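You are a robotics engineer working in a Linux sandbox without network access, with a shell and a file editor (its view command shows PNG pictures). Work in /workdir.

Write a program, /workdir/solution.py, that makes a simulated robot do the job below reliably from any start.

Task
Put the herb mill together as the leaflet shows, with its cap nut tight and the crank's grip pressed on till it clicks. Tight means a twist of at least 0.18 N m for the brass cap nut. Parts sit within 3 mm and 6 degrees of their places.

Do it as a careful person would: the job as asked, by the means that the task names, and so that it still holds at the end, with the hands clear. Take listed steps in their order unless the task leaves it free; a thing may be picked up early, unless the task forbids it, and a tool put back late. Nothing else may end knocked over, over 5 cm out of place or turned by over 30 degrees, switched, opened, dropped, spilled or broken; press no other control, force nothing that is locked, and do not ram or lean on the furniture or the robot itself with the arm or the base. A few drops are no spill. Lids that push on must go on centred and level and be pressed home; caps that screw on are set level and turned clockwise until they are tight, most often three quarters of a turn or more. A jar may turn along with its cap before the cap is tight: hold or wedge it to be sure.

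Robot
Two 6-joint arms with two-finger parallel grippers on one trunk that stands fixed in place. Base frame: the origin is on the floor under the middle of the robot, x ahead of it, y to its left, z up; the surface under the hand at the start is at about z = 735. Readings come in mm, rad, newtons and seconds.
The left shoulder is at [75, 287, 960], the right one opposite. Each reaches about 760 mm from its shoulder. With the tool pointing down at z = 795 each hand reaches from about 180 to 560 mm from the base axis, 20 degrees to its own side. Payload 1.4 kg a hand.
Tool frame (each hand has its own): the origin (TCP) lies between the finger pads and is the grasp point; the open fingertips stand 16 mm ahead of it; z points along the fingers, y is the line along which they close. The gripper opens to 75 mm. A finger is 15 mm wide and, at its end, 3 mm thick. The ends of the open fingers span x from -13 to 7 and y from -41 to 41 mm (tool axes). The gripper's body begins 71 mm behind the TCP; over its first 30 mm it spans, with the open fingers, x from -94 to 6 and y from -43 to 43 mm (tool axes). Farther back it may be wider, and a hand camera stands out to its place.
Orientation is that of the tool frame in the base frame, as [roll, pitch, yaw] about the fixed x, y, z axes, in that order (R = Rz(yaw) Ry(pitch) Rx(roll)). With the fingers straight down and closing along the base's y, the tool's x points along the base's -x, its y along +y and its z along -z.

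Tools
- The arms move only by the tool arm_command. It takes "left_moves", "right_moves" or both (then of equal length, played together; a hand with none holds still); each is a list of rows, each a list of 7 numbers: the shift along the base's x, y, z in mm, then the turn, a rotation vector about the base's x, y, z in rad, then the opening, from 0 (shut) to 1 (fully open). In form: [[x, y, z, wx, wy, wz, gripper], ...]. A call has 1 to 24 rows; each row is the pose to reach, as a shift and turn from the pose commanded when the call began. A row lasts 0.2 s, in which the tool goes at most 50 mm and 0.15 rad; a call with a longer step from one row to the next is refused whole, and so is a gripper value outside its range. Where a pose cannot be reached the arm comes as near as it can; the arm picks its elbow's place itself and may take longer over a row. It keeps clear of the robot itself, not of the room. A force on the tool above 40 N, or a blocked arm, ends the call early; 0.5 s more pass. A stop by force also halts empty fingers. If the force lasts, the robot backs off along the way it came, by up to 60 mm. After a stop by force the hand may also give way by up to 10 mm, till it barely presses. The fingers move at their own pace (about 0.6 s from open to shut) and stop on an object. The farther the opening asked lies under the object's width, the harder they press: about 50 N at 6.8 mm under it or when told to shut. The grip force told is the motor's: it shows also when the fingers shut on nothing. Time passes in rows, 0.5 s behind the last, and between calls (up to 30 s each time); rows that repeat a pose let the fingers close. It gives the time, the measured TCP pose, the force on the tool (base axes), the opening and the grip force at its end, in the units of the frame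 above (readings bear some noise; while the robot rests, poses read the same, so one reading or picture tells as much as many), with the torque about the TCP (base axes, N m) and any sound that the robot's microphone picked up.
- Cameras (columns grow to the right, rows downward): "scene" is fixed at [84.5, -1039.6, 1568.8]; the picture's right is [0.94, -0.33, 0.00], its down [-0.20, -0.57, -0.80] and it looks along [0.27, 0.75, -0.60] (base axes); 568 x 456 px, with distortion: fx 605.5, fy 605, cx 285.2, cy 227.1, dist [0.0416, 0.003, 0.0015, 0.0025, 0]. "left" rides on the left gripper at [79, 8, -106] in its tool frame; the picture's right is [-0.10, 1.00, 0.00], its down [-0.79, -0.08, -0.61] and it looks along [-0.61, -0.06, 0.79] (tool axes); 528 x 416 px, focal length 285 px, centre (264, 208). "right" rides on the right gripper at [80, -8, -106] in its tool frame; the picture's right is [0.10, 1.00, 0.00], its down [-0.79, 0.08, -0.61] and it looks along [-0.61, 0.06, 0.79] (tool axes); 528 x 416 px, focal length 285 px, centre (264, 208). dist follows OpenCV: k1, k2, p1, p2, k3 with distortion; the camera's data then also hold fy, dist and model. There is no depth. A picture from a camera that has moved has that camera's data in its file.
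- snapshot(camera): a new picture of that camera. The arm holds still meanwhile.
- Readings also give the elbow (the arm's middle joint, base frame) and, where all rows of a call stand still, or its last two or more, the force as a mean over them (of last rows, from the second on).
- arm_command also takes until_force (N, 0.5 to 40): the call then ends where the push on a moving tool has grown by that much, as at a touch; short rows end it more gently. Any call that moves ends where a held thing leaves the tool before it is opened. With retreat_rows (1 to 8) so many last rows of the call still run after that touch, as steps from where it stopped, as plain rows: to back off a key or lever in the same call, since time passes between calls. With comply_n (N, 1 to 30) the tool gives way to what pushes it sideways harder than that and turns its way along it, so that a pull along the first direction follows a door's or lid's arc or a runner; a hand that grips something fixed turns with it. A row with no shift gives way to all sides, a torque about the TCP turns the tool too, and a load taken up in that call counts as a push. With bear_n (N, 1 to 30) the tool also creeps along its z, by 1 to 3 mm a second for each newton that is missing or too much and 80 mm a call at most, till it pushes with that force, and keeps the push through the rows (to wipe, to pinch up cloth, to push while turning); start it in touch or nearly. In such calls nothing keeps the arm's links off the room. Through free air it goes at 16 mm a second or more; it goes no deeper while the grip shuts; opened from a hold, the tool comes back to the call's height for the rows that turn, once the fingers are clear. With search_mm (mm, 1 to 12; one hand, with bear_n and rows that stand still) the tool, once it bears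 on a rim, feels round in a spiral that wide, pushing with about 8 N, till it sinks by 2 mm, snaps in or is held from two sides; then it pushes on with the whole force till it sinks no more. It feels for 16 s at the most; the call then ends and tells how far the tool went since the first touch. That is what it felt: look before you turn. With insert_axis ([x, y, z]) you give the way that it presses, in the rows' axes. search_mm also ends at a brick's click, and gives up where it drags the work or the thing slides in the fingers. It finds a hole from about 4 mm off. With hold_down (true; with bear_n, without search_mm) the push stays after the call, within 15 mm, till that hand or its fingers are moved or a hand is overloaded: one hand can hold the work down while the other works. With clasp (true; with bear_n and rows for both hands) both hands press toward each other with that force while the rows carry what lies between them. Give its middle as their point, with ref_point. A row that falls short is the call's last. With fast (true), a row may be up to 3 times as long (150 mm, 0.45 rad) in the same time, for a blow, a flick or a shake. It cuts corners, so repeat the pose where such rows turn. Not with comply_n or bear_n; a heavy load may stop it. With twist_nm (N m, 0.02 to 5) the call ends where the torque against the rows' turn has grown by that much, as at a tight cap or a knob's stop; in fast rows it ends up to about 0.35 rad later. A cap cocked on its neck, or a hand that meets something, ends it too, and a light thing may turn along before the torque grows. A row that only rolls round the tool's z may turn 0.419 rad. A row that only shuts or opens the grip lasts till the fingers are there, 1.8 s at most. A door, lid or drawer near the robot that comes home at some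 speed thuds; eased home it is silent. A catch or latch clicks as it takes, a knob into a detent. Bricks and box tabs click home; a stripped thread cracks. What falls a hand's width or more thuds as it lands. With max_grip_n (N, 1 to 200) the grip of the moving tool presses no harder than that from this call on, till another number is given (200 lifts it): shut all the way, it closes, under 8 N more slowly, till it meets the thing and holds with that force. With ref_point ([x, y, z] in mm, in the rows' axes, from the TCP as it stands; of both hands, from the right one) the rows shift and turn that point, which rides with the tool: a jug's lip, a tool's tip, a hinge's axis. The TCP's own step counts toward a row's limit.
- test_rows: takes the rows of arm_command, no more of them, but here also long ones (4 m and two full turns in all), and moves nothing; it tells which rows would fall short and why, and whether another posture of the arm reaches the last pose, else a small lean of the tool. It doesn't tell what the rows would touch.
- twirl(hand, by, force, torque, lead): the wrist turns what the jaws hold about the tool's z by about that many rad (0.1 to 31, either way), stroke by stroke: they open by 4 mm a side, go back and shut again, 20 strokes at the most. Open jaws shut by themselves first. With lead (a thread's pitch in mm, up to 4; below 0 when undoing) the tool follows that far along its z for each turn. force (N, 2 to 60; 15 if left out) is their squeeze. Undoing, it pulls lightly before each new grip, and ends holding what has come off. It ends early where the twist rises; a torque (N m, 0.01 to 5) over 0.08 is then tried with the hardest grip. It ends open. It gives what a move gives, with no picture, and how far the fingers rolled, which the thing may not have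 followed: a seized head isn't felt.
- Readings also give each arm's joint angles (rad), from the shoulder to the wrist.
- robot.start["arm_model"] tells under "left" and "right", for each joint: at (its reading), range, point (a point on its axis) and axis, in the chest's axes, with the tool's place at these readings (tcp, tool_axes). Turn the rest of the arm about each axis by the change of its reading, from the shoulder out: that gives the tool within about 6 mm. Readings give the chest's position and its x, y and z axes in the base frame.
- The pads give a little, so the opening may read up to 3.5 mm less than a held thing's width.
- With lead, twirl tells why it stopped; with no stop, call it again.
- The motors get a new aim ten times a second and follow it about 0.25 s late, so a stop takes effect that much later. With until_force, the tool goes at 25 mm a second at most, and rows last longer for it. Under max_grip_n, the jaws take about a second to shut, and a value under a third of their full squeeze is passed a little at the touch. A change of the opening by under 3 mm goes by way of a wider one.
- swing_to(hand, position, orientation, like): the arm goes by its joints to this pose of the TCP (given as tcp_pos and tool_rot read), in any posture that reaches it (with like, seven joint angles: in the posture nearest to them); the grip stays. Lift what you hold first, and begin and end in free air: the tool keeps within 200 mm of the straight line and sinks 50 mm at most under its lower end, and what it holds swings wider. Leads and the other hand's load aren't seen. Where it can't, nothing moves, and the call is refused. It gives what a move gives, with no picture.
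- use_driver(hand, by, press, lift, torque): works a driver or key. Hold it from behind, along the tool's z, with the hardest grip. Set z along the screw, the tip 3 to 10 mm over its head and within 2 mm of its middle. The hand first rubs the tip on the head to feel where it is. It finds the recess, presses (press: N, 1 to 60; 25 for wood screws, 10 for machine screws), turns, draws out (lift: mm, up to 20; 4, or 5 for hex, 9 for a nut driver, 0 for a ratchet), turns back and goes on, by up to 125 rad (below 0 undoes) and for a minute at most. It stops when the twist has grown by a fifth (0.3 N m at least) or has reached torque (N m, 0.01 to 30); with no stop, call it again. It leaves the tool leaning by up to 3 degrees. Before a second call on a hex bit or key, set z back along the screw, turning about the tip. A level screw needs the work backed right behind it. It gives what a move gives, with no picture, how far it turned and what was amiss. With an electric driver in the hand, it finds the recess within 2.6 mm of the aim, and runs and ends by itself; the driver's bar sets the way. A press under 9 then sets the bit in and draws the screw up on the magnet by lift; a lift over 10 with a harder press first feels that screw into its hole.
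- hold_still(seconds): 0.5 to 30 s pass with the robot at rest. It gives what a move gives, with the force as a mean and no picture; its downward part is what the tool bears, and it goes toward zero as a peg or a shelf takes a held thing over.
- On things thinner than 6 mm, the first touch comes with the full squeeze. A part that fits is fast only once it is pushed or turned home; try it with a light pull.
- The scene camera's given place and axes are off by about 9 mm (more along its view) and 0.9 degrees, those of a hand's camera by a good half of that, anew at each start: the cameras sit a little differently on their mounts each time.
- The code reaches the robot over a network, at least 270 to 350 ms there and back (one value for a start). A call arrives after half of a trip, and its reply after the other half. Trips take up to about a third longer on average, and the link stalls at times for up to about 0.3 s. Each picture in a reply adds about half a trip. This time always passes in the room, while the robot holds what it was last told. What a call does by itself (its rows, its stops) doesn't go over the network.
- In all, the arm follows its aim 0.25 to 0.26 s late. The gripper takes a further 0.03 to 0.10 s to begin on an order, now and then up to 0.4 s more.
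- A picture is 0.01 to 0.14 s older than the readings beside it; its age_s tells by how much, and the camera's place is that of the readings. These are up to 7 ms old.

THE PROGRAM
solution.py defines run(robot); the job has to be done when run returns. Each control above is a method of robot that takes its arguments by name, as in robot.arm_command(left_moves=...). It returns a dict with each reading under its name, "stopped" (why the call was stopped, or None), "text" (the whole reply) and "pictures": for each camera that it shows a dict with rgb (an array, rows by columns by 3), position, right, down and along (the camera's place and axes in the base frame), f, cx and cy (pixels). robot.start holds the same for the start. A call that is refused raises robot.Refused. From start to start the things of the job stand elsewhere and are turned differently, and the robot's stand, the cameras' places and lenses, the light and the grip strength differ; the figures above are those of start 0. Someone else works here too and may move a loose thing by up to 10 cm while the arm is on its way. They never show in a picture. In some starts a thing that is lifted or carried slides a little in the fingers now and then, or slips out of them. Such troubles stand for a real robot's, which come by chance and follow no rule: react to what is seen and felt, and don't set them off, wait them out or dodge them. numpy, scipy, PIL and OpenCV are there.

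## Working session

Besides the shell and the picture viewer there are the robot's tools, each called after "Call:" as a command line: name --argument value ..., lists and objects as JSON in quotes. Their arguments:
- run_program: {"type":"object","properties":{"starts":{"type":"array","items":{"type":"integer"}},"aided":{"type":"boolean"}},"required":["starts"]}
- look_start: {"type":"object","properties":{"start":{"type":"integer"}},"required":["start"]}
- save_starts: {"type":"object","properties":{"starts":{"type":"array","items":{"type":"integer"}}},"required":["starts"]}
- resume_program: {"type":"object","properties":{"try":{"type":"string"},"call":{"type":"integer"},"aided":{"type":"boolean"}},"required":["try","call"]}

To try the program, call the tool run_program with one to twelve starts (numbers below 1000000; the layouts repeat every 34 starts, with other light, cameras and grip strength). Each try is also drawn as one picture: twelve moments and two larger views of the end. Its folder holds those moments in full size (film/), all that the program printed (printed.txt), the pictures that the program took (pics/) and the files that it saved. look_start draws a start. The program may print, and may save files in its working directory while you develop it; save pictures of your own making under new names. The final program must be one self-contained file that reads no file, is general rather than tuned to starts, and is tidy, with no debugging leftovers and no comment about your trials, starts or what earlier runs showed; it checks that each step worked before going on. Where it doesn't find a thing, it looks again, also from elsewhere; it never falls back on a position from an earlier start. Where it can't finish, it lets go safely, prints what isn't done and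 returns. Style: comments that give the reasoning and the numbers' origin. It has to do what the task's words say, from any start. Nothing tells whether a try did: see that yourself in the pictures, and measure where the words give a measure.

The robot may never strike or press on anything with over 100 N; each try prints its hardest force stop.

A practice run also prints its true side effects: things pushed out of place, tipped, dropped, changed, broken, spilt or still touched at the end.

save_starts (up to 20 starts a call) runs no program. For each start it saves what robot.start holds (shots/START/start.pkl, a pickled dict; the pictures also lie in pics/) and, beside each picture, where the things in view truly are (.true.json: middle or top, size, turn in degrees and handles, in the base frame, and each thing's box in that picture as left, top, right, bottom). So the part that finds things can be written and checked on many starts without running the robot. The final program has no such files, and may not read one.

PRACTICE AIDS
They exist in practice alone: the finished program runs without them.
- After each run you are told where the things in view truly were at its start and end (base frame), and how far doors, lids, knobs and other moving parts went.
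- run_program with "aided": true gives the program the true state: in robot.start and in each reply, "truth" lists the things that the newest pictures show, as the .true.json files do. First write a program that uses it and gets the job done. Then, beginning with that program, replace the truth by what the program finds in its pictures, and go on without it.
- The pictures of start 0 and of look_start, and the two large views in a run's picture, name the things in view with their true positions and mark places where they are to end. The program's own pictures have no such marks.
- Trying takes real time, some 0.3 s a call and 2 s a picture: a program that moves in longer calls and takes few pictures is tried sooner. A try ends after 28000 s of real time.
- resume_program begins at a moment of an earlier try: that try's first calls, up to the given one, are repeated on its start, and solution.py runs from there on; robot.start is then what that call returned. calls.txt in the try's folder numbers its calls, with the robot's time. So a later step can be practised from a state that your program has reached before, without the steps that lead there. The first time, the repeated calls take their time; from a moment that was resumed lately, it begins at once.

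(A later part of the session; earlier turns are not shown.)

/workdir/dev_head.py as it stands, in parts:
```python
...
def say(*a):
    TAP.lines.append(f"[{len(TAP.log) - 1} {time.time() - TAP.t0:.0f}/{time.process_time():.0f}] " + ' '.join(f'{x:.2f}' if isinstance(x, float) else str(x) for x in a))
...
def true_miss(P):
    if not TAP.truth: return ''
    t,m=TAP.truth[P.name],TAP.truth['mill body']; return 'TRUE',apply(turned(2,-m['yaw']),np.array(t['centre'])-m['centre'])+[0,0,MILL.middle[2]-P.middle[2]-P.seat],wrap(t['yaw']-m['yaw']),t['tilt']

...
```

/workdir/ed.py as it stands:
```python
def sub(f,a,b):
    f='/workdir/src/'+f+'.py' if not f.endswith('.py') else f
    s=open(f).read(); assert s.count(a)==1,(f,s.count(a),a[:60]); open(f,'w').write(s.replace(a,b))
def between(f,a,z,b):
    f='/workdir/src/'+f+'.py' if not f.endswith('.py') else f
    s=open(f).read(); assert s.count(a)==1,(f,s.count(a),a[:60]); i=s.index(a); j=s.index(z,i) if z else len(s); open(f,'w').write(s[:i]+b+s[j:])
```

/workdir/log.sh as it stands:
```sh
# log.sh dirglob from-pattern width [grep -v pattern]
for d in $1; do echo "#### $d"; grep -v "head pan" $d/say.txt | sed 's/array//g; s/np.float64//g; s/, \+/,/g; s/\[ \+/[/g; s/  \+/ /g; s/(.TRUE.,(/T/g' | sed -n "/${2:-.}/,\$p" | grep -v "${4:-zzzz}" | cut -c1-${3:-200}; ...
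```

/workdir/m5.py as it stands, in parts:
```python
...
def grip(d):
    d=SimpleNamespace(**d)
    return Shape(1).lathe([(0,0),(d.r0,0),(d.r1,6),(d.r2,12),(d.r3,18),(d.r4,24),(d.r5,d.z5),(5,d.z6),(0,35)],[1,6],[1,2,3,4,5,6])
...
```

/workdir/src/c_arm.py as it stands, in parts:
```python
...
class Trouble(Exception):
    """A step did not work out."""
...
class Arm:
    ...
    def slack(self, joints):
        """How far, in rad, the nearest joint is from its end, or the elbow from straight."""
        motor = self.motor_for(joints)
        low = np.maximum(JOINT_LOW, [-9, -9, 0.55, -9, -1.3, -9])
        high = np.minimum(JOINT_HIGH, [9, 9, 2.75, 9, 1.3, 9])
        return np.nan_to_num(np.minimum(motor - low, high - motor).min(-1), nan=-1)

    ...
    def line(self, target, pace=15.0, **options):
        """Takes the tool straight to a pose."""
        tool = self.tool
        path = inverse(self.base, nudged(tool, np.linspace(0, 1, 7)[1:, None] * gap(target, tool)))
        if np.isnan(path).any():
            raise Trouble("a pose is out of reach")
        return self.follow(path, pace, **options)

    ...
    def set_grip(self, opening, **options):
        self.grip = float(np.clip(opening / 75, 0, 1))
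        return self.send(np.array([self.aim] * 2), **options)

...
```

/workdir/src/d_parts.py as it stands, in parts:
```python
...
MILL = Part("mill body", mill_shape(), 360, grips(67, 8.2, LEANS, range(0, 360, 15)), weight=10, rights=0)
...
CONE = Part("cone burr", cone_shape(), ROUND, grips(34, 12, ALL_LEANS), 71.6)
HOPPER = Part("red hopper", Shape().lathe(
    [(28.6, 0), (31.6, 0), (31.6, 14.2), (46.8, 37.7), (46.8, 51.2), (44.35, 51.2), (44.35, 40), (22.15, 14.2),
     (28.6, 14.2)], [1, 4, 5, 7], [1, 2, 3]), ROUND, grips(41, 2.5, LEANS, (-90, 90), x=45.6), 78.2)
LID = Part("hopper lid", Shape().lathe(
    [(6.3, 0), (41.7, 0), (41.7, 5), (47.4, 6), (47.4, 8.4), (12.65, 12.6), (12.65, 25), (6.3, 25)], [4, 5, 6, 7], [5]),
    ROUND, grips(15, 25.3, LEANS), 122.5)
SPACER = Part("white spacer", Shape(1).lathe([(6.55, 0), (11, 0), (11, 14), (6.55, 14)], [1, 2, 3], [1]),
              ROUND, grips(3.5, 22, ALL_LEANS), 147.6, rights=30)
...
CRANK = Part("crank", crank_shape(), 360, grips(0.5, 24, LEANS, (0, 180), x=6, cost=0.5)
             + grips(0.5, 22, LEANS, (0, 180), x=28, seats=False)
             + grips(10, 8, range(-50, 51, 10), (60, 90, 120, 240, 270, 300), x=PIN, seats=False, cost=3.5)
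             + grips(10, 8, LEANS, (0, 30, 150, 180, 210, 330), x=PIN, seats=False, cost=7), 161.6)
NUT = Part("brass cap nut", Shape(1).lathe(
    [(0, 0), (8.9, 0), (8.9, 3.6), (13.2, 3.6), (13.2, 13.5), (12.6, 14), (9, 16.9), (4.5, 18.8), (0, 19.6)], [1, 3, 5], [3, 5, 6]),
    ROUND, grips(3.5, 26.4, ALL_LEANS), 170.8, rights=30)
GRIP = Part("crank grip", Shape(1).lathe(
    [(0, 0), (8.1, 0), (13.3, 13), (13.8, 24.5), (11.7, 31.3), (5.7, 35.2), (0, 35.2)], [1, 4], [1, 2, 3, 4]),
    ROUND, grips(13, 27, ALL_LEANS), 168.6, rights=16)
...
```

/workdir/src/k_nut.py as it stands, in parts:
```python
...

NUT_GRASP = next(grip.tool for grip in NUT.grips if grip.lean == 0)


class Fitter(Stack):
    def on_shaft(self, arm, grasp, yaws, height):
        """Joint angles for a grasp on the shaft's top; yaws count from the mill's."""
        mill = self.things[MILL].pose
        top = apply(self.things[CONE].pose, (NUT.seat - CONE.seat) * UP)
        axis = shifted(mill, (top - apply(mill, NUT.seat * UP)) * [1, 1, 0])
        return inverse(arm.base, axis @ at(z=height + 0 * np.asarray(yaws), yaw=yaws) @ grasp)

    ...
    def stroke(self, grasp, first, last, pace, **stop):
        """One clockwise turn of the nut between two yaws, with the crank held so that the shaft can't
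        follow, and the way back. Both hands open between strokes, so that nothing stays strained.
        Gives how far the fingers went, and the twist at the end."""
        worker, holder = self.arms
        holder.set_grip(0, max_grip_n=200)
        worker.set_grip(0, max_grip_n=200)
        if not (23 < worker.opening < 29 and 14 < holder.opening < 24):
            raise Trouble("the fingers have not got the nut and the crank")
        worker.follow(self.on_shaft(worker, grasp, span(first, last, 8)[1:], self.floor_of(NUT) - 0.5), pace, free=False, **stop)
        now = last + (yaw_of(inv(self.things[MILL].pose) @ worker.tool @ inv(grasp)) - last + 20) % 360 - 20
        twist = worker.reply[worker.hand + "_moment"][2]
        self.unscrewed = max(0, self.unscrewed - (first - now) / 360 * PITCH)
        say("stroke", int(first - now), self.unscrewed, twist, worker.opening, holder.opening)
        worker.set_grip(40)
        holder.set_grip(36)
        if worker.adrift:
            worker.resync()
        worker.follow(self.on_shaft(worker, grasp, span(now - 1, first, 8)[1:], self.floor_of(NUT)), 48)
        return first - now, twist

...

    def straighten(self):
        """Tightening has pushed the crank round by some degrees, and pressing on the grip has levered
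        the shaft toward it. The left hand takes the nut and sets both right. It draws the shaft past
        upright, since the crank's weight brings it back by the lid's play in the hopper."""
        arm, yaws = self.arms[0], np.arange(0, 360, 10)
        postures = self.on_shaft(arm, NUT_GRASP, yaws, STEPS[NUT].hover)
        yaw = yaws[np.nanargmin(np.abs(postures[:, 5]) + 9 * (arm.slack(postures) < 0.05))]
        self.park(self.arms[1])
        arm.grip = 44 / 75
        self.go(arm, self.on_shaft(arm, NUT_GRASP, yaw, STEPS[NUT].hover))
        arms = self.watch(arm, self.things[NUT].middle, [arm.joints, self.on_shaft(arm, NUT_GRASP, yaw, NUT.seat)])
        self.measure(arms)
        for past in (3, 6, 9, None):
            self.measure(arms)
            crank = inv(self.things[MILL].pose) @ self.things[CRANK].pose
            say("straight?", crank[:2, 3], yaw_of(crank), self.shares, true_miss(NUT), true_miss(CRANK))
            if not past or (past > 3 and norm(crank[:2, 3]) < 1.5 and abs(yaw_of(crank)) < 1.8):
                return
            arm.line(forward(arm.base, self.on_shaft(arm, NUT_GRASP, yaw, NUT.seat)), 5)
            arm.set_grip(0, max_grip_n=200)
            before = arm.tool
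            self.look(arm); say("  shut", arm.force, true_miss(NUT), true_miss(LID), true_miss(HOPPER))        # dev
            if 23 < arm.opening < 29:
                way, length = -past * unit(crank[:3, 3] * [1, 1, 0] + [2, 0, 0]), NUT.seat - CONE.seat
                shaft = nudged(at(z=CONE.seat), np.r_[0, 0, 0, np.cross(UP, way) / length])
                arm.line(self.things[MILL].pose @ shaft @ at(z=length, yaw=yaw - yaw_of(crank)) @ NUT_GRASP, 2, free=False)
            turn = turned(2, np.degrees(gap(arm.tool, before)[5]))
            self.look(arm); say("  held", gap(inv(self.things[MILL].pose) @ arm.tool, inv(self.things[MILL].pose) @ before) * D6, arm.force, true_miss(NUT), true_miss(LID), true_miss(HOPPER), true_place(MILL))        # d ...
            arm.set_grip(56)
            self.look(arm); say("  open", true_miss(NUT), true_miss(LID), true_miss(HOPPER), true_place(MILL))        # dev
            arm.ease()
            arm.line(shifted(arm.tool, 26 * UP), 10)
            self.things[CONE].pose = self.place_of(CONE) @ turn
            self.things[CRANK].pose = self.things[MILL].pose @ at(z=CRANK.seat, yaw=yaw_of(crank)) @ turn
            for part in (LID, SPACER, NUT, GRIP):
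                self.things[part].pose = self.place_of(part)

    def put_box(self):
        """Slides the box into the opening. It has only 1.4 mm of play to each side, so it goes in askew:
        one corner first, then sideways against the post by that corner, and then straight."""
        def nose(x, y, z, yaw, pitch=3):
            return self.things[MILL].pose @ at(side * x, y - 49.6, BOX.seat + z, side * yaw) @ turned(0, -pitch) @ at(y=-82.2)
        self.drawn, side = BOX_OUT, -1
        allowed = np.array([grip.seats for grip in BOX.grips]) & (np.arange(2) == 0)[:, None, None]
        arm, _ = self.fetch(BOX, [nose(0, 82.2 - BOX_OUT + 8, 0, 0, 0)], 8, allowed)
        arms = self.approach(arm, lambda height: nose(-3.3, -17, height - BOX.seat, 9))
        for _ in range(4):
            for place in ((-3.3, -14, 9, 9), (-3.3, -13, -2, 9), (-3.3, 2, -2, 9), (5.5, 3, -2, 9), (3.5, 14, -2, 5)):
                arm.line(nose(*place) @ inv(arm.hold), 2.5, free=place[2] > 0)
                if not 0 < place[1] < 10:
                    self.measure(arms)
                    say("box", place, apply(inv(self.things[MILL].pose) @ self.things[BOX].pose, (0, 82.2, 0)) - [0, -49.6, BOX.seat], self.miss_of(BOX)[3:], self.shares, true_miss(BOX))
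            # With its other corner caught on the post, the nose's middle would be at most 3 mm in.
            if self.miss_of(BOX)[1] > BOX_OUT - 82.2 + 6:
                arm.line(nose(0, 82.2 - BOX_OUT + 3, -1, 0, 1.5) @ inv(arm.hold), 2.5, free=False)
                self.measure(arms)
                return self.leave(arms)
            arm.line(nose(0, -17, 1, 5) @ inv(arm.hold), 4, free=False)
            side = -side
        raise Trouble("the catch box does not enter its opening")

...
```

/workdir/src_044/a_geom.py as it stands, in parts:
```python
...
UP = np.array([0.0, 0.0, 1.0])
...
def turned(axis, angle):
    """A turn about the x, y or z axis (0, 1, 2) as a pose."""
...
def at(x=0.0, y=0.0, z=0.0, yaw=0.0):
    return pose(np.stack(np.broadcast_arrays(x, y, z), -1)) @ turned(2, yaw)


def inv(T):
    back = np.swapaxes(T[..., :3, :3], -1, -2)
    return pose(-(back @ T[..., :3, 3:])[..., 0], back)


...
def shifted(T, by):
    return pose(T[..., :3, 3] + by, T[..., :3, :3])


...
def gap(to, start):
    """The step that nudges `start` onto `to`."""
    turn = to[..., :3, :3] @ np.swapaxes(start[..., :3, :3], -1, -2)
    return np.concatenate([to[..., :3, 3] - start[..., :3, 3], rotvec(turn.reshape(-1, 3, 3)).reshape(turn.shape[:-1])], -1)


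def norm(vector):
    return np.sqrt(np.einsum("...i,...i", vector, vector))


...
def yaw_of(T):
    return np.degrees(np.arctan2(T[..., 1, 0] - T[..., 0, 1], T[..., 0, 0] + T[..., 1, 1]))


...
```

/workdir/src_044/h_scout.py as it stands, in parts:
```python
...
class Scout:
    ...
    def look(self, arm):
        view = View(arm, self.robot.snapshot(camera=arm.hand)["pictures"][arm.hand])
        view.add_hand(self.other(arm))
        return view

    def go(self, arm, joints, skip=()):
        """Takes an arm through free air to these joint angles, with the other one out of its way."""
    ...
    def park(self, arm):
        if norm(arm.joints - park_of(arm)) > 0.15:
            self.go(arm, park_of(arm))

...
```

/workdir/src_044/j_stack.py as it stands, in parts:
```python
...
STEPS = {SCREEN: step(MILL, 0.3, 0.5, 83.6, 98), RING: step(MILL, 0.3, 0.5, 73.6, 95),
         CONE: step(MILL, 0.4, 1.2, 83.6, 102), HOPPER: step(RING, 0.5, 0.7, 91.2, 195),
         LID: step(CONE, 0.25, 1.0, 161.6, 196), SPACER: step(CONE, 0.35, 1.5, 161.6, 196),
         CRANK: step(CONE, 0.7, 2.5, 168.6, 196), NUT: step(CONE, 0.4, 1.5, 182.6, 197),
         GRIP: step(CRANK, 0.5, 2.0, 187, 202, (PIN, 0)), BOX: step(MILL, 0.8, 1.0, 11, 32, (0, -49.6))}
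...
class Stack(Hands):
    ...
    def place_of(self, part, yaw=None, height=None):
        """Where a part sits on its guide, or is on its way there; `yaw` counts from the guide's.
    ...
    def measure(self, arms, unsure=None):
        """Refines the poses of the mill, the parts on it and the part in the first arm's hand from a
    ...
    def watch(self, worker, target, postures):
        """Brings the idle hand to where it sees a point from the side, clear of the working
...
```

```bash
cd /workdir; for d in runs/045_start*; do echo $d; grep -E "TROUBLE|!!|holder off|tight\?|REFUSED" $d/say.txt | grep -v "head pan" | sed 's/array//g; s/np.float64//g; s/  \+/ /g' | cut -c1-190 | head -14; done
```

```text
runs/045_start38
[588 1406/166] holder off by [-0.7 -4.3 -1.8 0.1 -0.2 0.4] 140 45.00
[733 2084/188] !! arm_command stopped in row 13 (left hand): the torque grew by the amount asked; the commanded pose is now the measured one ['stopped in row 13 (left hand): the torque grew 
[741 2098/189] !! arm_command stopped in row 3 (left hand): the torque grew by the amount asked; the commanded pose is now the measured one ['stopped in row 3 (left hand): the torque grew by
[749 2113/191] !! arm_command stopped in row 3 (left hand): the torque grew by the amount asked; the commanded pose is now the measured one ['stopped in row 3 (left hand): the torque grew by
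[778 2198/193] tight? [0.97, 1.0, 1.02] 0 {'body': 78, 'rank': 85} [-0.7 -0.1 0.4 -1.2 -1. -0. ] ('TRUE', ([1.4, 0.2, 0.2]), 5.0, 1) ('TRUE', ([34.3, -3.3, 1.5]), -6.0, 1)
[817 2283/211] !! arm_command None ['heard: snap']
[943 2650/282] TROUBLE the catch box is not all the way in 
runs/045_start40
[525 1315/158] holder off by [ 0.3 2.5 -3.7 -0.7 -0. 0.2] 140 45.00
[552 1396/162] TROUBLE the fingers have not got the nut and the crank 
[559 1409/162] holder off by [-0.2 -0.7 -1.5 -0.5 0.7 -0.1] 140 45.00
[695 2066/183] !! arm_command stopped in row 7 (left hand): the torque grew by the amount asked; the commanded pose is now the measured one ['stopped in row 7 (left hand): the torque grew by
[703 2083/184] !! arm_command stopped in row 3 (left hand): the torque grew by the amount asked; the commanded pose is now the measured one ['stopped in row 3 (left hand): the torque grew by
[712 2112/184] !! arm_command None ["left hand out of reach, approached as far as the arm can: row 1 (row 1: the arm can't take that pose from this posture; short by 0.0 mm and 0.07 rad)"]
[733 2174/187] tight? [0.49, 0.36, 0.39] 0 {'body': 93, 'rank': 95} [-0.8 0.1 0.9 -1.3 0.2 0. ] ('TRUE', ([2.8, 1.4, 0.2]), 88.0, 2) ('TRUE', ([35.4, -0. , 0.5]), -2.0, 2)
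[780 2287/203] !! arm_command None ['heard: snap']
[895 2617/268] TROUBLE the catch box is not all the way in 
runs/045_start47
[175 410/61] !! arm_command stopped in row 10 (left hand): the held thing left the tool; the commanded pose is now the measured one ['stopped in row 10 (left hand): the held thing left the t
[175 410/61] TROUBLE the mill body slipped out of the fingers 
[621 1470/178] holder off by [-2.1 2.5 0.1 -0.1 0.2 0.2] 140 45.00
[631 1521/180] !! arm_command stopped in row 20 (left hand): the held thing left the tool; the commanded pose is now the measured one ['stopped in row 20 (left hand): the held thing left the
[639 1577/181] TROUBLE the fingers have not got the nut and the crank 
[646 1606/182] holder off by [ 7.1 -15.3 12.6 -1.1 3.4 -3.7] 140 45.00
[655 1635/184] TROUBLE the fingers have not got the nut and the crank 
[662 1662/185] holder off by [-0.2 -2.9 -1.8 -0. 0.1 -0.1] 140 45.00
[807 2261/210] !! arm_command stopped in row 9 (left hand): the torque grew by the amount asked; the commanded pose is now the measured one ['stopped in row 9 (left hand): the torque grew by
[815 2280/212] !! arm_command stopped in row 5 (left hand): the torque grew by the amount asked; the commanded pose is now the measured one ['stopped in row 5 (left hand): the torque grew by
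[823 2296/213] !! arm_command stopped in row 3 (left hand): the torque grew by the amount asked; the commanded pose is now the measured one ['stopped in row 3 (left hand): the torque grew by
[852 2376/216] tight? [0.35, 0.61, 0.4] 0 {'body': 83, 'rank': 85} [-0.5 -0.3 1.4 -1.2 -0.5 0. ] ('TRUE', ([2.1, 0.7, 0.2]), 18.0, 1) ('TRUE', ([34.7, 2.9, 1.5]), 4.0, 1)
[906 2537/239] !! arm_command None ['heard: snap']
runs/045_start60
[149 383/69] TROUBLE the brass screen is not where it was 
[162 400/70] TROUBLE no hand can take the brass screen where it lies 
[470 1209/167] TROUBLE the crank is not where it was 
[507 1287/194] TROUBLE the crank slipped out of the fingers 
[508 1288/194] !! arm_command stopped in row 1 (right hand): the held thing left the tool; the commanded pose is now the measured one ['stopped in row 1 (right hand): the held thing left the
[618 1630/241] !! arm_command stopped in row 7 (right hand): the held thing left the tool; the commanded pose is now the measured one ['stopped in row 7 (right hand): the held thing left the
[618 1630/241] TROUBLE the brass cap nut slipped out of the fingers 
[696 1911/267] holder off by [-2.5 2.1 -2.9 0.1 -0.9 0.6] 140 45.00
[841 2370/292] !! arm_command stopped in row 13 (left hand): the torque grew by the amount asked; the commanded pose is now the measured one ['stopped in row 13 (left hand): the torque grew 
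[849 2389/294] !! arm_command stopped in row 3 (left hand): the torque grew by the amount asked; the commanded pose is now the measured one ['stopped in row 3 (left hand): the torque grew by
[857 2407/296] !! arm_command stopped in row 3 (left hand): the torque grew by the amount asked; the commanded pose is now the measured one ['stopped in row 3 (left hand): the torque grew by
[886 2499/298] tight? [0.88, 0.84, 0.84] 0 {'body': 83, 'rank': 82} [ 0.4 -0.3 0.6 -0.8 -0.6 0. ] ('TRUE', ([2.7, 0.7, 0.2]), -41.0, 2) ('TRUE', ([35.2, -3. , 0.5]), -5.0, 2)
[931 2598/317] !! arm_command None ['heard: snap']
```

```bash
cd /workdir; sh log.sh runs/045_start47 'STEP tightening' 200 'crept' | head -22; sh log.sh runs/045_start40 'STEP tightening' 200 'crept' | head -12; cat tr.py | head -20
```

```text
#### runs/045_start47
[618 1453/177] STEP tightening the cap nut
[621 1470/178] holder off by [-2.1 2.5 0.1 -0.1 0.2 0.2] 140 45.00
[631 1521/180] !! arm_command stopped in row 20 (left hand): the held thing left the tool; the commanded pose is now the measured one ['stopped in row 20 (left hand): the held thing left the tool; the
[631 1521/180] stroke 138 5.91 -0.03 0.00 16.10
[639 1577/181] TROUBLE the fingers have not got the nut and the crank 
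[646 1606/182] holder off by [7.1 -15.3 12.6 -1.1 3.4 -3.7] 140 45.00
[655 1635/184] TROUBLE the fingers have not got the nut and the crank 
[662 1662/185] holder off by [-0.2 -2.9 -1.8 -0. 0.1 -0.1] 140 45.00
[673 1718/188] stroke 139 5.53 0.12 25.60 17.70
[682 1804/189] stroke 139 5.14 0.11 25.20 15.90
[691 1867/191] stroke 139 4.75 0.09 25.50 17.20
[700 1928/193] stroke 139 4.37 0.09 25.70 16.20
[709 1970/194] stroke 139 3.98 0.09 26.00 16.40
[718 1999/195] stroke 139 3.59 0.05 25.30 17.00
[727 2024/197] stroke 139 3.20 0.11 25.30 16.90
[736 2046/198] stroke 139 2.81 0.12 25.80 17.00
[745 2071/200] stroke 139 2.43 0.12 25.60 17.00
[754 2095/201] stroke 139 2.04 0.12 25.70 16.90
[763 2122/203] stroke 139 1.65 0.10 25.70 17.20
[772 2148/204] stroke 139 1.27 0.14 25.10 17.10
[781 2178/206] stroke 139 0.88 0.13 25.40 17.30
#### runs/045_start40
[521 1307/157] STEP tightening the cap nut
[525 1315/158] holder off by [0.3 2.5 -3.7 -0.7 -0. 0.2] 140 45.00
[536 1347/160] stroke 139 5.91 0.09 25.80 17.60
[545 1379/161] stroke 139 5.52 0.09 25.10 17.80
[552 1396/162] TROUBLE the fingers have not got the nut and the crank 
[559 1409/162] holder off by [-0.2 -0.7 -1.5 -0.5 0.7 -0.1] 140 45.00
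[570 1437/164] stroke 139 5.13 0.08 25.30 17.70
[579 1473/165] stroke 139 4.75 0.06 25.80 17.90
[588 1521/166] stroke 139 4.36 0.06 25.30 16.60
[597 1577/167] stroke 140 3.97 0.08 25.20 17.30
[606 1634/168] stroke 139 3.58 0.02 26.10 17.40
import sys
exec(open('dl.py').read())
R=Run(sys.argv[1]); a,b=int(sys.argv[2]),int(sys.argv[3]); names=sys.argv[4:]
for i in range(a,b+1):
    n,k,r=R.L[i]
    if n=='snapshot': print(i,'snap',k['camera'],[(t['name'][-5:],t['centre'],t['yaw'],t['tilt']) for t in r.get('truth',[]) if any(w in t['name'] for w in names)])
    elif 'refused' in r: print(i,r)
    else:
        h='left' if 'left_moves' in k or k.get('hand')=='left' else 'right'
        print(i,n[:5],h,len(k.get(h+'_moves',[])),np.round(r[h+'_tcp_pos']),np.degrees(r[h+'_tool_rot']).round(),r[h+'_opening'],r[h+'_force'],r.get('heard',''))
```

```bash
cd /workdir; export OPENBLAS_NUM_THREADS=1; python3 tr.py runs/045_start47 621 664 nut crank\  body | cut -c1-190; echo; python3 tr.py runs/045_start40 543 556 nut body | cut -c1-190
```

```text
621 snap right [(' body', [395.0, 155.0, 786.0], -134.0, 0), ('p nut', [395.0, 154.0, 931.0], -5.0, 1), (' grip', [650.0, -308.0, 753.0], -139.0, 0)]
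622 arm_c right 9 [350. 103. 913.] [125.  84. 172.] 35.9 [-2.2, -1.4, 1.5] 
623 arm_c right 7 [349. 113. 913.] [125.  84. 172.] 35.9 [-1.3, -2.5, 0.6] 
624 arm_c left 14 [396. 156. 962.] [ 178.   -2. -114.] 39.9 [6.8, -2.4, 3.1] 
625 snap left [(' body', [395.0, 155.0, 786.0], -134.0, 0), ('p nut', [395.0, 154.0, 931.0], -5.0, 1), (' grip', [650.0, -308.0, 753.0], -139.0, 0)]
626 arm_c left 5 [396. 156. 953.] [ 177.   -1. -114.] 39.9 [-1.0, 1.8, 0.9] 
627 arm_c left 7 [395. 156. 942.] [ 177.   -1. -114.] 39.9 [3.8, -0.7, 1.1] 
628 snap left [(' body', [395.0, 155.0, 786.0], -134.0, 0), ('p nut', [395.0, 154.0, 931.0], -5.0, 1), (' grip', [650.0, -308.0, 753.0], -139.0, 0)]
629 arm_c right 2 [349. 115. 914.] [125.  84. 172.] 16.1 [-1.2, -3.1, 2.7] 
630 arm_c left 2 [398. 155. 942.] [ 178.   -1. -114.] 24.7 [4.0, -1.1, 0.5] 
631 arm_c left 20 [402. 179. 950.] [179.  -5. 107.] 0.0 [0.3, 0.4, -0.2] 
632 arm_c left 2 [401. 178. 950.] [180.  -5. 107.] 40.0 [0.3, 0.1, 0.4] 
633 arm_c right 2 [353. 110. 913.] [124.  84. 170.] 35.8 [-1.0, 0.4, 0.3] 
634 swing left 0 [401. 179. 950.] [180.  -5. 107.] 40.0 [0.2, -0.2, 0.1] 
635 arm_c left 20 [383. 151. 950.] [ 176.   -3. -115.] 39.8 [0.7, -2.0, 5.6] 
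636 arm_c left 2 [383. 152. 950.] [ 176.   -3. -115.] 39.8 [0.7, -2.0, 3.5] 
637 snap left [(' body', [395.0, 155.0, 786.0], -134.0, 0), ('p nut', [416.0, 151.0, 930.0], -91.0, 11), (' grip', [650.0, -308.0, 753.0], -139.0, 0)]
638 arm_c right 2 [356. 107. 914.] [125.  84. 169.] 16.9 [0.8, 0.3, 0.6] 
639 arm_c left 2 [396. 155. 948.] [ 178.   -1. -114.] 0.0 [1.0, -1.6, 1.9] 
640 arm_c left 2 [384. 158. 948.] [ 175.   -2. -114.] 35.5 [0.0, -0.4, 4.4] 
641 arm_c right 2 [356. 107. 913.] [125.  84. 170.] 35.7 [-0.3, -1.3, 0.4] 
642 arm_c left 8 [390. 158. 970.] [ 176.   -1. -114.] 36.1 [-4.0, 0.7, -1.9] 
643 arm_c right 10 [328.  70. 919.] [121.  84. 164.] 35.7 [2.5, 2.2, -1.9] 
644 arm_c left 13 [198. 312. 996.] [ 180.   -1. -177.] 36.1 [2.5, -1.5, 1.3] 
645 arm_c right 5 [331.  62. 931.] [132.  80. 177.] 55.8 [-1.0, 0.0, -3.2] 
646 snap right [(' body', [395.0, 155.0, 786.0], -134.0, 0), ('p nut', [394.0, 153.0, 931.0], -91.0, 1), (' grip', [650.0, -308.0, 753.0], -139.0, 0)]
647 arm_c right 11 [350. 107. 919.] [118.  84. 165.] 35.7 [0.0, -2.9, 2.2] 
648 arm_c right 7 [354. 111. 917.] [119.  84. 166.] 35.7 [-1.0, -1.9, 1.4] 
649 arm_c left 14 [399. 158. 966.] [ 178.   -0. -113.] 40.0 [0.8, 0.8, 1.6] 
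650 snap left [(' body', [395.0, 155.0, 786.0], -134.0, 0), ('p nut', [394.0, 153.0, 931.0], -91.0, 1), (' grip', [650.0, -308.0, 753.0], -139.0, 0)]
651 arm_c left 7 [396. 156. 953.] [ 177.   -1. -114.] 40.0 [1.0, 0.4, 1.0] 
652 arm_c left 7 [396. 155. 938.] [ 177.   -1. -114.] 40.0 [1.4, 0.3, 0.6] 
653 snap left [(' body', [395.0, 155.0, 786.0], -134.0, 0), ('p nut', [394.0, 153.0, 931.0], -91.0, 1), (' grip', [650.0, -308.0, 753.0], -139.0, 0)]
654 arm_c right 2 [354. 111. 917.] [119.  84. 168.] 15.3 [-2.4, -1.9, 1.1] 
655 arm_c left 2 [399. 154. 938.] [ 178.   -1. -113.] 22.7 [4.8, -1.9, 2.5] 
656 arm_c left 2 [399. 154. 938.] [ 178.   -1. -114.] 35.6 [3.1, -0.4, 0.2] 
657 arm_c right 2 [354. 112. 917.] [119.  84. 168.] 35.1 [-1.4, -0.8, 1.1] 
658 arm_c left 8 [398. 155. 962.] [ 178.   -1. -113.] 35.6 [-2.3, 1.2, -1.9] 
659 arm_c right 10 [323.  77. 917.] [124.  83. 172.] 35.1 [2.1, 2.1, -2.8] 
660 arm_c left 14 [191. 313. 999.] [-180.   -3. -178.] 35.6 [1.8, -1.3, 1.6] 
661 arm_c right 5 [326.  69. 916.] [122.  84. 173.] 56.6 [0.2, 1.8, -1.9] 
662 snap right [(' body', [395.0, 155.0, 786.0], -134.0, 0), ('p nut', [394.0, 152.0, 931.0], -96.0, 2), (' grip', [650.0, -308.0, 753.0], -139.0, 0)]
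663 arm_c right 10 [349. 104. 916.] [119.  84. 171.] 35.8 [-2.4, -2.5, 1.3] 
664 arm_c right 6 [351. 108. 915.] [119.  84. 171.] 35.8 [-1.5, -1.9, 1.5] 

543 arm_c left 2 [405. 157. 942.] [-180.    1. -123.] 25.1 [2.7, -1.5, 0.6] 
544 arm_c left 20 [401. 154. 943.] [179.  -1.  97.] 25.1 [4.7, -1.0, 1.2] 
545 arm_c left 1 [401. 154. 943.] [179.  -1.  97.] 25.1 [4.9, -2.3, 0.6] 
546 arm_c left 2 [401. 155. 942.] [179.  -1.  97.] 40.3 [0.0, -0.1, -0.2] 
547 arm_c right 2 [348. 117. 920.] [ 171.   88. -142.] 35.6 [-0.4, -0.4, 0.5] 
548 arm_c left 20 [406. 156. 943.] [-180.    2. -123.] 40.3 [2.4, -1.6, -0.2] 
549 arm_c left 1 [406. 156. 943.] [-180.    2. -123.] 40.3 [3.9, -1.4, 1.0] 
550 snap left [(' body', [404.0, 157.0, 786.0], -135.0, 0), ('p nut', [402.0, 155.0, 930.0], 142.0, 2)]
551 arm_c right 2 [348. 118. 920.] [ 167.   88. -147.] 15.9 [-0.2, -2.2, 1.1] 
552 arm_c left 2 [406. 155. 943.] [-179.    2. -123.] 22.6 [2.1, -1.8, 0.4] 
553 arm_c left 2 [406. 155. 943.] [-179.    1. -123.] 36.7 [3.7, -1.6, 0.8] 
554 arm_c right 2 [348. 118. 920.] [ 170.   88. -143.] 35.6 [-1.2, -0.2, 0.5] 
555 arm_c left 8 [405. 155. 966.] [-180.    1. -123.] 36.7 [0.9, 0.4, -1.1] 
556 arm_c right 10 [317.  86. 921.] [ 173.   88. -140.] 35.6 [2.9, 2.4, -2.3] 
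```

```bash
cd /workdir; export OPENBLAS_NUM_THREADS=1; cat > p4.py <<'EOF'
from ed import *
sub('k_nut','''NUT_GRASP = next(grip.tool for grip in NUT.grips if grip.lean == 0)
''','''NUT_GRASP = next(grip.tool for grip in NUT.grips if grip.lean == 0)


def has_nut(arm):
    """The nut is 26.4 mm wide, and the pads give by up to 4 mm."""
    return 21 < arm.opening < 29
''')
sub('k_nut','if not (23 < worker.opening < 29 and 14 < holder.opening < 24):','if not (has_nut(worker) and 12.5 < holder.opening < 24):')
sub('k_nut','''        say("stroke", int(first - now), self.unscrewed, twist, worker.opening, holder.opening)
''','''        say("stroke", int(first - now), self.unscrewed, twist, worker.opening, holder.opening)
        if worker.opening < 20:
            raise Trouble("the fingers have slipped off the nut")
''')
between('k_nut','    def straighten','    def put_box','''    def straighten(self):
        """Tightening has pushed the crank round by some degrees, and pressing on the grip has levered
        the shaft and the hopper toward it. The left hand takes the nut and sets both right. The crank's
        weight will tip the shaft again by the lid's play, so it is drawn past upright, which takes
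        the hopper along, and is then let back gently."""
        arm, yaws, length = self.arms[0], np.arange(0, 360, 10), NUT.seat - CONE.seat
        postures = self.on_shaft(arm, NUT_GRASP, yaws, STEPS[NUT].hover)
        yaw = yaws[np.nanargmin(np.abs(postures[:, 5]) + 9 * (arm.slack(postures) < 0.05))]
        self.park(self.arms[1])
        arm.grip = 44 / 75
        self.go(arm, self.on_shaft(arm, NUT_GRASP, yaw, STEPS[NUT].hover))
        arms = self.watch(arm, self.things[NUT].middle, [arm.joints, self.on_shaft(arm, NUT_GRASP, yaw, NUT.seat)])
        self.measure(arms)
        for count in range(4):
            self.measure(arms)
            crank = inv(self.things[MILL].pose) @ self.things[CRANK].pose
            say("straight?", crank[:2, 3], yaw_of(crank), self.shares, true_miss(NUT), true_miss(CRANK))
            if count == 3 or (count and norm(crank[:2, 3]) < 1.5 + count / 2 and abs(yaw_of(crank)) < 1.6):
                break
            arm.line(self.things[MILL].pose @ at(*crank[:2, 3], NUT.seat, yaw) @ NUT_GRASP, 5)
            arm.set_grip(0, max_grip_n=200)
            before = arm.tool
            for lean in (-4, 1) if has_nut(arm) else ():
                shaft = at(z=CONE.seat) @ turned(1, np.degrees(lean / length))
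                arm.line(self.things[MILL].pose @ shaft @ at(z=length, yaw=yaw - yaw_of(crank)) @ NUT_GRASP, 2, free=False)
                self.look(arm); say("  held", arm.force, true_miss(NUT), true_miss(LID), true_miss(HOPPER))        # dev
            turn = turned(2, np.degrees(gap(arm.tool, before)[5]))
            arm.set_grip(44)
            arm.line(shifted(arm.tool, 26 * UP), 10, free=False)
            self.things[CONE].pose = self.place_of(CONE) @ turn
            self.things[CRANK].pose = self.things[MILL].pose @ at(z=CRANK.seat, yaw=yaw_of(crank)) @ turn
            for part in (LID, SPACER, NUT, GRIP):
                self.things[part].pose = self.place_of(part)
        if abs(yaw_of(crank)) > 6:
            raise Trouble("the crank does not point the way the leaflet shows")

''')
EOF
python3 p4.py; cat src/a_geom.py src/b_shape.py
```

```text
import copy
import itertools
from contextlib import suppress
from functools import cache, cached_property, partial, reduce
from types import SimpleNamespace

import cv2
import numpy as np
from scipy.spatial import ConvexHull
from scipy.spatial.distance import cdist
from scipy.spatial.transform import Rotation

# ---------------------------------------------------------------------------
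# Poses: 4x4 matrices in mm, singly or in stacks. Angles are in degrees, except for
# joint angles and rotation vectors.
# ---------------------------------------------------------------------------

UP = np.array([0.0, 0.0, 1.0])


def rodrigues(vector):
    return Rotation.from_rotvec(np.array(vector, float)).as_matrix()


def rotvec(matrix):
    return Rotation.from_matrix(matrix).as_rotvec()


def pose(place=(0, 0, 0), turn=np.eye(3)):
    out = np.zeros(max(np.shape(place)[:-1], np.shape(turn)[:-2], key=len) + (4, 4))
    out[..., :3, :3], out[..., :3, 3], out[..., 3, 3] = turn, place, 1
    return out


def turned(axis, angle):
    """A turn about the x, y or z axis (0, 1, 2) as a pose."""
    angle = np.radians(angle)
    out = pose(np.zeros(np.shape(angle) + (3,)))
    i, j = (axis + 1) % 3, (axis + 2) % 3
    out[..., i, i] = out[..., j, j] = np.cos(angle)
    out[..., j, i], out[..., i, j] = np.sin(angle), -np.sin(angle)
    return out


def at(x=0.0, y=0.0, z=0.0, yaw=0.0):
    return pose(np.stack(np.broadcast_arrays(x, y, z), -1)) @ turned(2, yaw)


def inv(T):
    back = np.swapaxes(T[..., :3, :3], -1, -2)
    return pose(-(back @ T[..., :3, 3:])[..., 0], back)


def apply(T, points):
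    """Points (n x 3, or one) carried by a pose, or n points by each pose of a stack."""
    moved = np.asarray(points, float) @ np.swapaxes(T[..., :3, :3], -1, -2)
    return moved + (T[..., None, :3, 3] if np.ndim(points) > 1 else T[..., :3, 3])


def shifted(T, by):
    return pose(T[..., :3, 3] + by, T[..., :3, :3])


def nudged(T, step):
    """T shifted by step[:3] and turned about its own origin by step[3:] (outer axes)."""
    return pose(T[..., :3, 3] + step[..., :3], rodrigues(step[..., 3:]) @ T[..., :3, :3])


def gap(to, start):
    """The step that nudges `start` onto `to`."""
    turn = to[..., :3, :3] @ np.swapaxes(start[..., :3, :3], -1, -2)
    return np.concatenate([to[..., :3, 3] - start[..., :3, 3], rotvec(turn.reshape(-1, 3, 3)).reshape(turn.shape[:-1])], -1)


def norm(vector):
    return np.sqrt(np.einsum("...i,...i", vector, vector))


def unit(vector):
    return np.asarray(vector, float) / np.maximum(norm(vector), 1e-9)[..., None]


def span(first, last, step):
    return np.linspace(first, last, int(np.ceil(norm(np.subtract(last, first).reshape(-1)) / step)) + 1)


def lattice(*axes):
    """All combinations of the values, one a row."""
    return np.stack(np.meshgrid(*axes, indexing="ij"), -1).reshape(-1, len(axes)).astype(float)


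def thinned(points, spacing):
    return points[np.unique(np.round(points / spacing), axis=0, return_index=True)[1]]


def wrap(angle, period=360.0):
    return (angle + period / 2) % period - period / 2


def heading(vector):
    return np.degrees(np.arctan2(vector[..., 1], vector[..., 0]))


def yaw_of(T):
    return np.degrees(np.arctan2(T[..., 1, 0] - T[..., 0, 1], T[..., 0, 0] + T[..., 1, 1]))


def tilt_of(T):
    return np.degrees(np.arccos(np.clip(T[..., 2, 2], -1, 1)))


def swing_between(a, b):
    """The least rotation that takes direction a to direction b."""
    axis = np.cross(a, b)
    return rodrigues(unit(axis) * np.arctan2(norm(axis), np.dot(a, b)))


# ---------------------------------------------------------------------------
# Shapes: the edges that a camera can see of a thing, and its solids, which hide edges
# and stand in the hand's way.
# ---------------------------------------------------------------------------

def planes_of(corners):
    return np.unique(ConvexHull(corners).equations.round(5), axis=0)


class Shape:
    def __init__(self, spacing=1.5):
        self.spacing = spacing
        self.points = np.zeros((0, 3))
        self.tangents = np.zeros((0, 3))
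        self.curved = []                    # turned surfaces: their outline depends on the view
        self.solids = []                    # each gives the signed distance of points
        self.cloud = np.zeros((0, 3))       # points that span the solids

    def _edge(self, points, tangents):
        self.points = np.vstack([self.points, points])
        self.tangents = np.vstack([self.tangents, tangents])
        return self

    def _along(self, length):
        count = max(2, int(length / self.spacing + 0.37))
        return (np.arange(count)[:, None] + 0.5) / count

    def lines(self, *corners):
        for a, b in zip(np.array(corners, float), np.array(corners[1:], float)):
            share = self._along(norm(b - a))
            self._edge(a + share * (b - a), np.tile(unit(b - a), (len(share), 1)))
        return self

    def loop(self, corners, z):
        return self.lines(*[(x, y, z) for x, y in [*corners, corners[0]]])

    def circle(self, radius, z, frame=np.eye(4), arc=(0, 360)):
        first, last = np.radians(arc)
        angle = first + (last - first) * self._along(radius * (last - first))[:, 0]
        cos, sin, zero = np.cos(angle), np.sin(angle), 0 * angle
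        return self._edge(apply(frame, np.c_[radius * cos, radius * sin, z + zero]),
                          np.c_[-sin, cos, zero] @ frame[:3, :3].T)

    def convex(self, corners):
        planes = planes_of(corners)
        self.solids.append(lambda X: (planes[:, :3] @ X.T + planes[:, 3:]).max(0))
        self.cloud = np.vstack([self.cloud, corners])
        return self

    def prism(self, corners, low, high, edges=True):
        if edges:
            self.loop(corners, low).loop(corners, high)
            for x, y in corners if len(corners) == 4 else ():
                self.lines((x, y, low), (x, y, high))
        return self.convex([(x, y, z) for x, y in corners for z in (low, high)])

    def box(self, x0, x1, y0, y1, low, high, edges=True):
        return self.prism(rectangle(x0, x1, y0, y1), low, high, edges)

    def lathe(self, profile, circles=(), outlines=(), frame=np.eye(4)):
        """A turned solid. profile: the (radius, z) corners of its section; circles: those
        corners that show as an edge; outlines: those sides (from corner i to the next)
        whose outline shows."""
        profile = np.array(profile, float)
        for i in circles:
            self.circle(*profile[i], frame)
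        for i in outlines:
            a, b = profile[i], profile[i + 1]
            self.curved.append((frame, a + self._along(norm(b - a)) * (b - a), unit(b - a)[::-1] * [1, -1]))
        # The section's distance field, as a raster of 0.2 mm.
        low, high = np.array([-20, profile[:, 1].min() - 20]), profile.max(0) + 20
        section = np.zeros(np.round((high - low) * 5 + 1).astype(int)[::-1], np.uint8)
        across = np.where(profile[:, :1] == 0, profile - [20, 0], profile)
        cv2.fillPoly(section, [np.round((across - low) * 5).astype(np.int32)], 1)
        field = (cv2.distanceTransform(1 - section, cv2.DIST_L2, 5) - cv2.distanceTransform(section, cv2.DIST_L2, 5)) / 5
        back = inv(frame)

        def distance(X):
            x, y, z = back[:3, :3] @ X.T + back[:3, 3:]
            r = np.sqrt(x * x + y * y)
            col, row = np.minimum(r, high[0]), np.clip(z, low[1], high[1])
            beyond = np.maximum(r - col, np.abs(z - row))
            return field[((row - low[1]) * 5 + 0.4).astype(int), ((col - low[0]) * 5 + 0.4).astype(int)] + beyond + 0.2
        self.solids.append(distance)
        rings = [apply(turned(2, np.arange(0, 360, 22.5)), (r, 0, z)) for r, z in profile]
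        self.cloud = np.unique(np.vstack([self.cloud, apply(frame, np.vstack(rings))]).round(2), axis=0)
        return self

    def contour(self, eye, most=None):
        """The edge points that this shape shows to an eye, and at each the normal of the plane
        through the eye that touches the edge. For speed, `most` thins them out."""
        points, normals = [self.points], [np.cross(self.tangents, self.points - eye)]
        for frame, samples, (n_r, n_z) in self.curved:
            local = apply(inv(frame), eye)
            cos = (n_r * samples[:, 0] + n_z * (samples[:, 1] - local[2])) / (n_r * np.hypot(*local[:2]) + 1e-9)
            r, z, cos = np.c_[samples, cos][np.abs(cos) < 0.97].T
            for side in (-1, 1):
                angle = np.arctan2(local[1], local[0]) + side * np.arccos(cos)
                c, s = np.cos(angle), np.sin(angle)
                points.append(apply(frame, np.c_[r * c, r * s, z]))
                normals.append(np.c_[n_r * c, n_r * s, n_z + 0 * c] @ frame[:3, :3].T)
        points, normals = np.vstack(points), np.vstack(normals)
        if most and most < len(points):
            points, normals = (rows[np.arange(most) * len(rows) // most] for rows in (points, normals))
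        shown = ~self.hides(points, eye)
        return points[shown], normals[shown]

    @cached_property
    def bounds(self):
        return np.array([self.cloud.min(0), self.cloud.max(0)])

    @cached_property
    def middle(self):
        return self.bounds.mean(0)

    @cached_property
    def radius(self):
        return norm(self.cloud - self.middle).max()

    def distance(self, points):
        return reduce(np.minimum, (solid(points) for solid in self.solids))

    def hides(self, points, eye, margin=-0.35):
        """Which of the points this shape hides from the eye: rays are probed every 1.5 mm."""
        hidden = np.zeros(len(points), bool)
        rays = unit(eye - points)
        ends = (self.bounds[..., None] + [[[-2]], [[2]]] - points.T) / np.where(np.abs(rays) < 1e-6, 1e-6, rays).T
        near, far = np.maximum(ends.min(0).max(0), 0), np.minimum(ends.max(0).min(0), norm(eye - points))
        steps = np.arange(0.7, min(200, (far - near).max(initial=0)), 1.5)
        ray, step = np.nonzero(near[:, None] + steps < far[:, None])
        if len(ray):
            hidden[ray[self.distance(points[ray] + rays[ray] * (near[ray] + steps[step])[:, None]) < margin]] = True
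        return hidden


class Group:
    """Shapes in poses, which show as one."""
    spacing = 1.5

    def __init__(self, members):
        self.members = members

    def contour(self, eye, most=None):
        found = []
        for shape, T in self.members:
            points, normals = shape.contour(apply(inv(T), eye), most)
            rows = np.c_[apply(T, points), normals @ T[:3, :3].T][::round(2 / shape.spacing)]
            for other, place in self.members:
                if other is not shape:
                    rows = rows[~other.hides(apply(inv(place), rows[:, :3]), apply(inv(place), eye))]
            found.append(rows)
        return np.hsplit(np.vstack(found), 2)


def rectangle(x0, x1, y0, y1):
    return [(x0, y0), (x1, y0), (x1, y1), (x0, y1)]


def finger_pieces(opening):
    """The fingers as convex pieces in the tool frame: plates with a straight edge at +x and
    a slanting one at -x that thicken outward (measured in the hand cameras)."""
    sections = [(16.3, -8.5, 5.1, 0.0, 2.8), (-11.0, -30.5, 5.4, 1.0, 7.4), (-44.6, -62.0, 5.6, 2.0, 21.4),
                (-58.0, -94.0, 6.0, 2.0, 22.0)]
    return [np.array([(x, side * (y + opening / 2), z) for z, x0, x1, *ys in pair for x in (x0, x1) for y in ys])
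            for side in (-1, 1) for pair in zip(sections, sections[1:])]


def hand_pieces(opening):
    return finger_pieces(opening) + [np.array(list(itertools.product((-94, 6), (-50, 50), (-100, -58))), float)]


def finger_edges(opening):
    """The open fingers' outline as the hand's own camera sees it."""
    shape = Shape(2.0).convex(np.eye(4, 3))
    for side in (-1, 1):
        outline = np.array([(-45, 1.8, -28.3), (-8.5, 0, 15.3), (5.1, 0, 16.4), (5.1, 2.8, 16.4),
                            (5.4, 7.4, -10.9), (5.6, 21.4, -44.6)])
        shape.lines(*(outline + [0, opening / 2, 0]) * [1, side, 1])
    return shape
```

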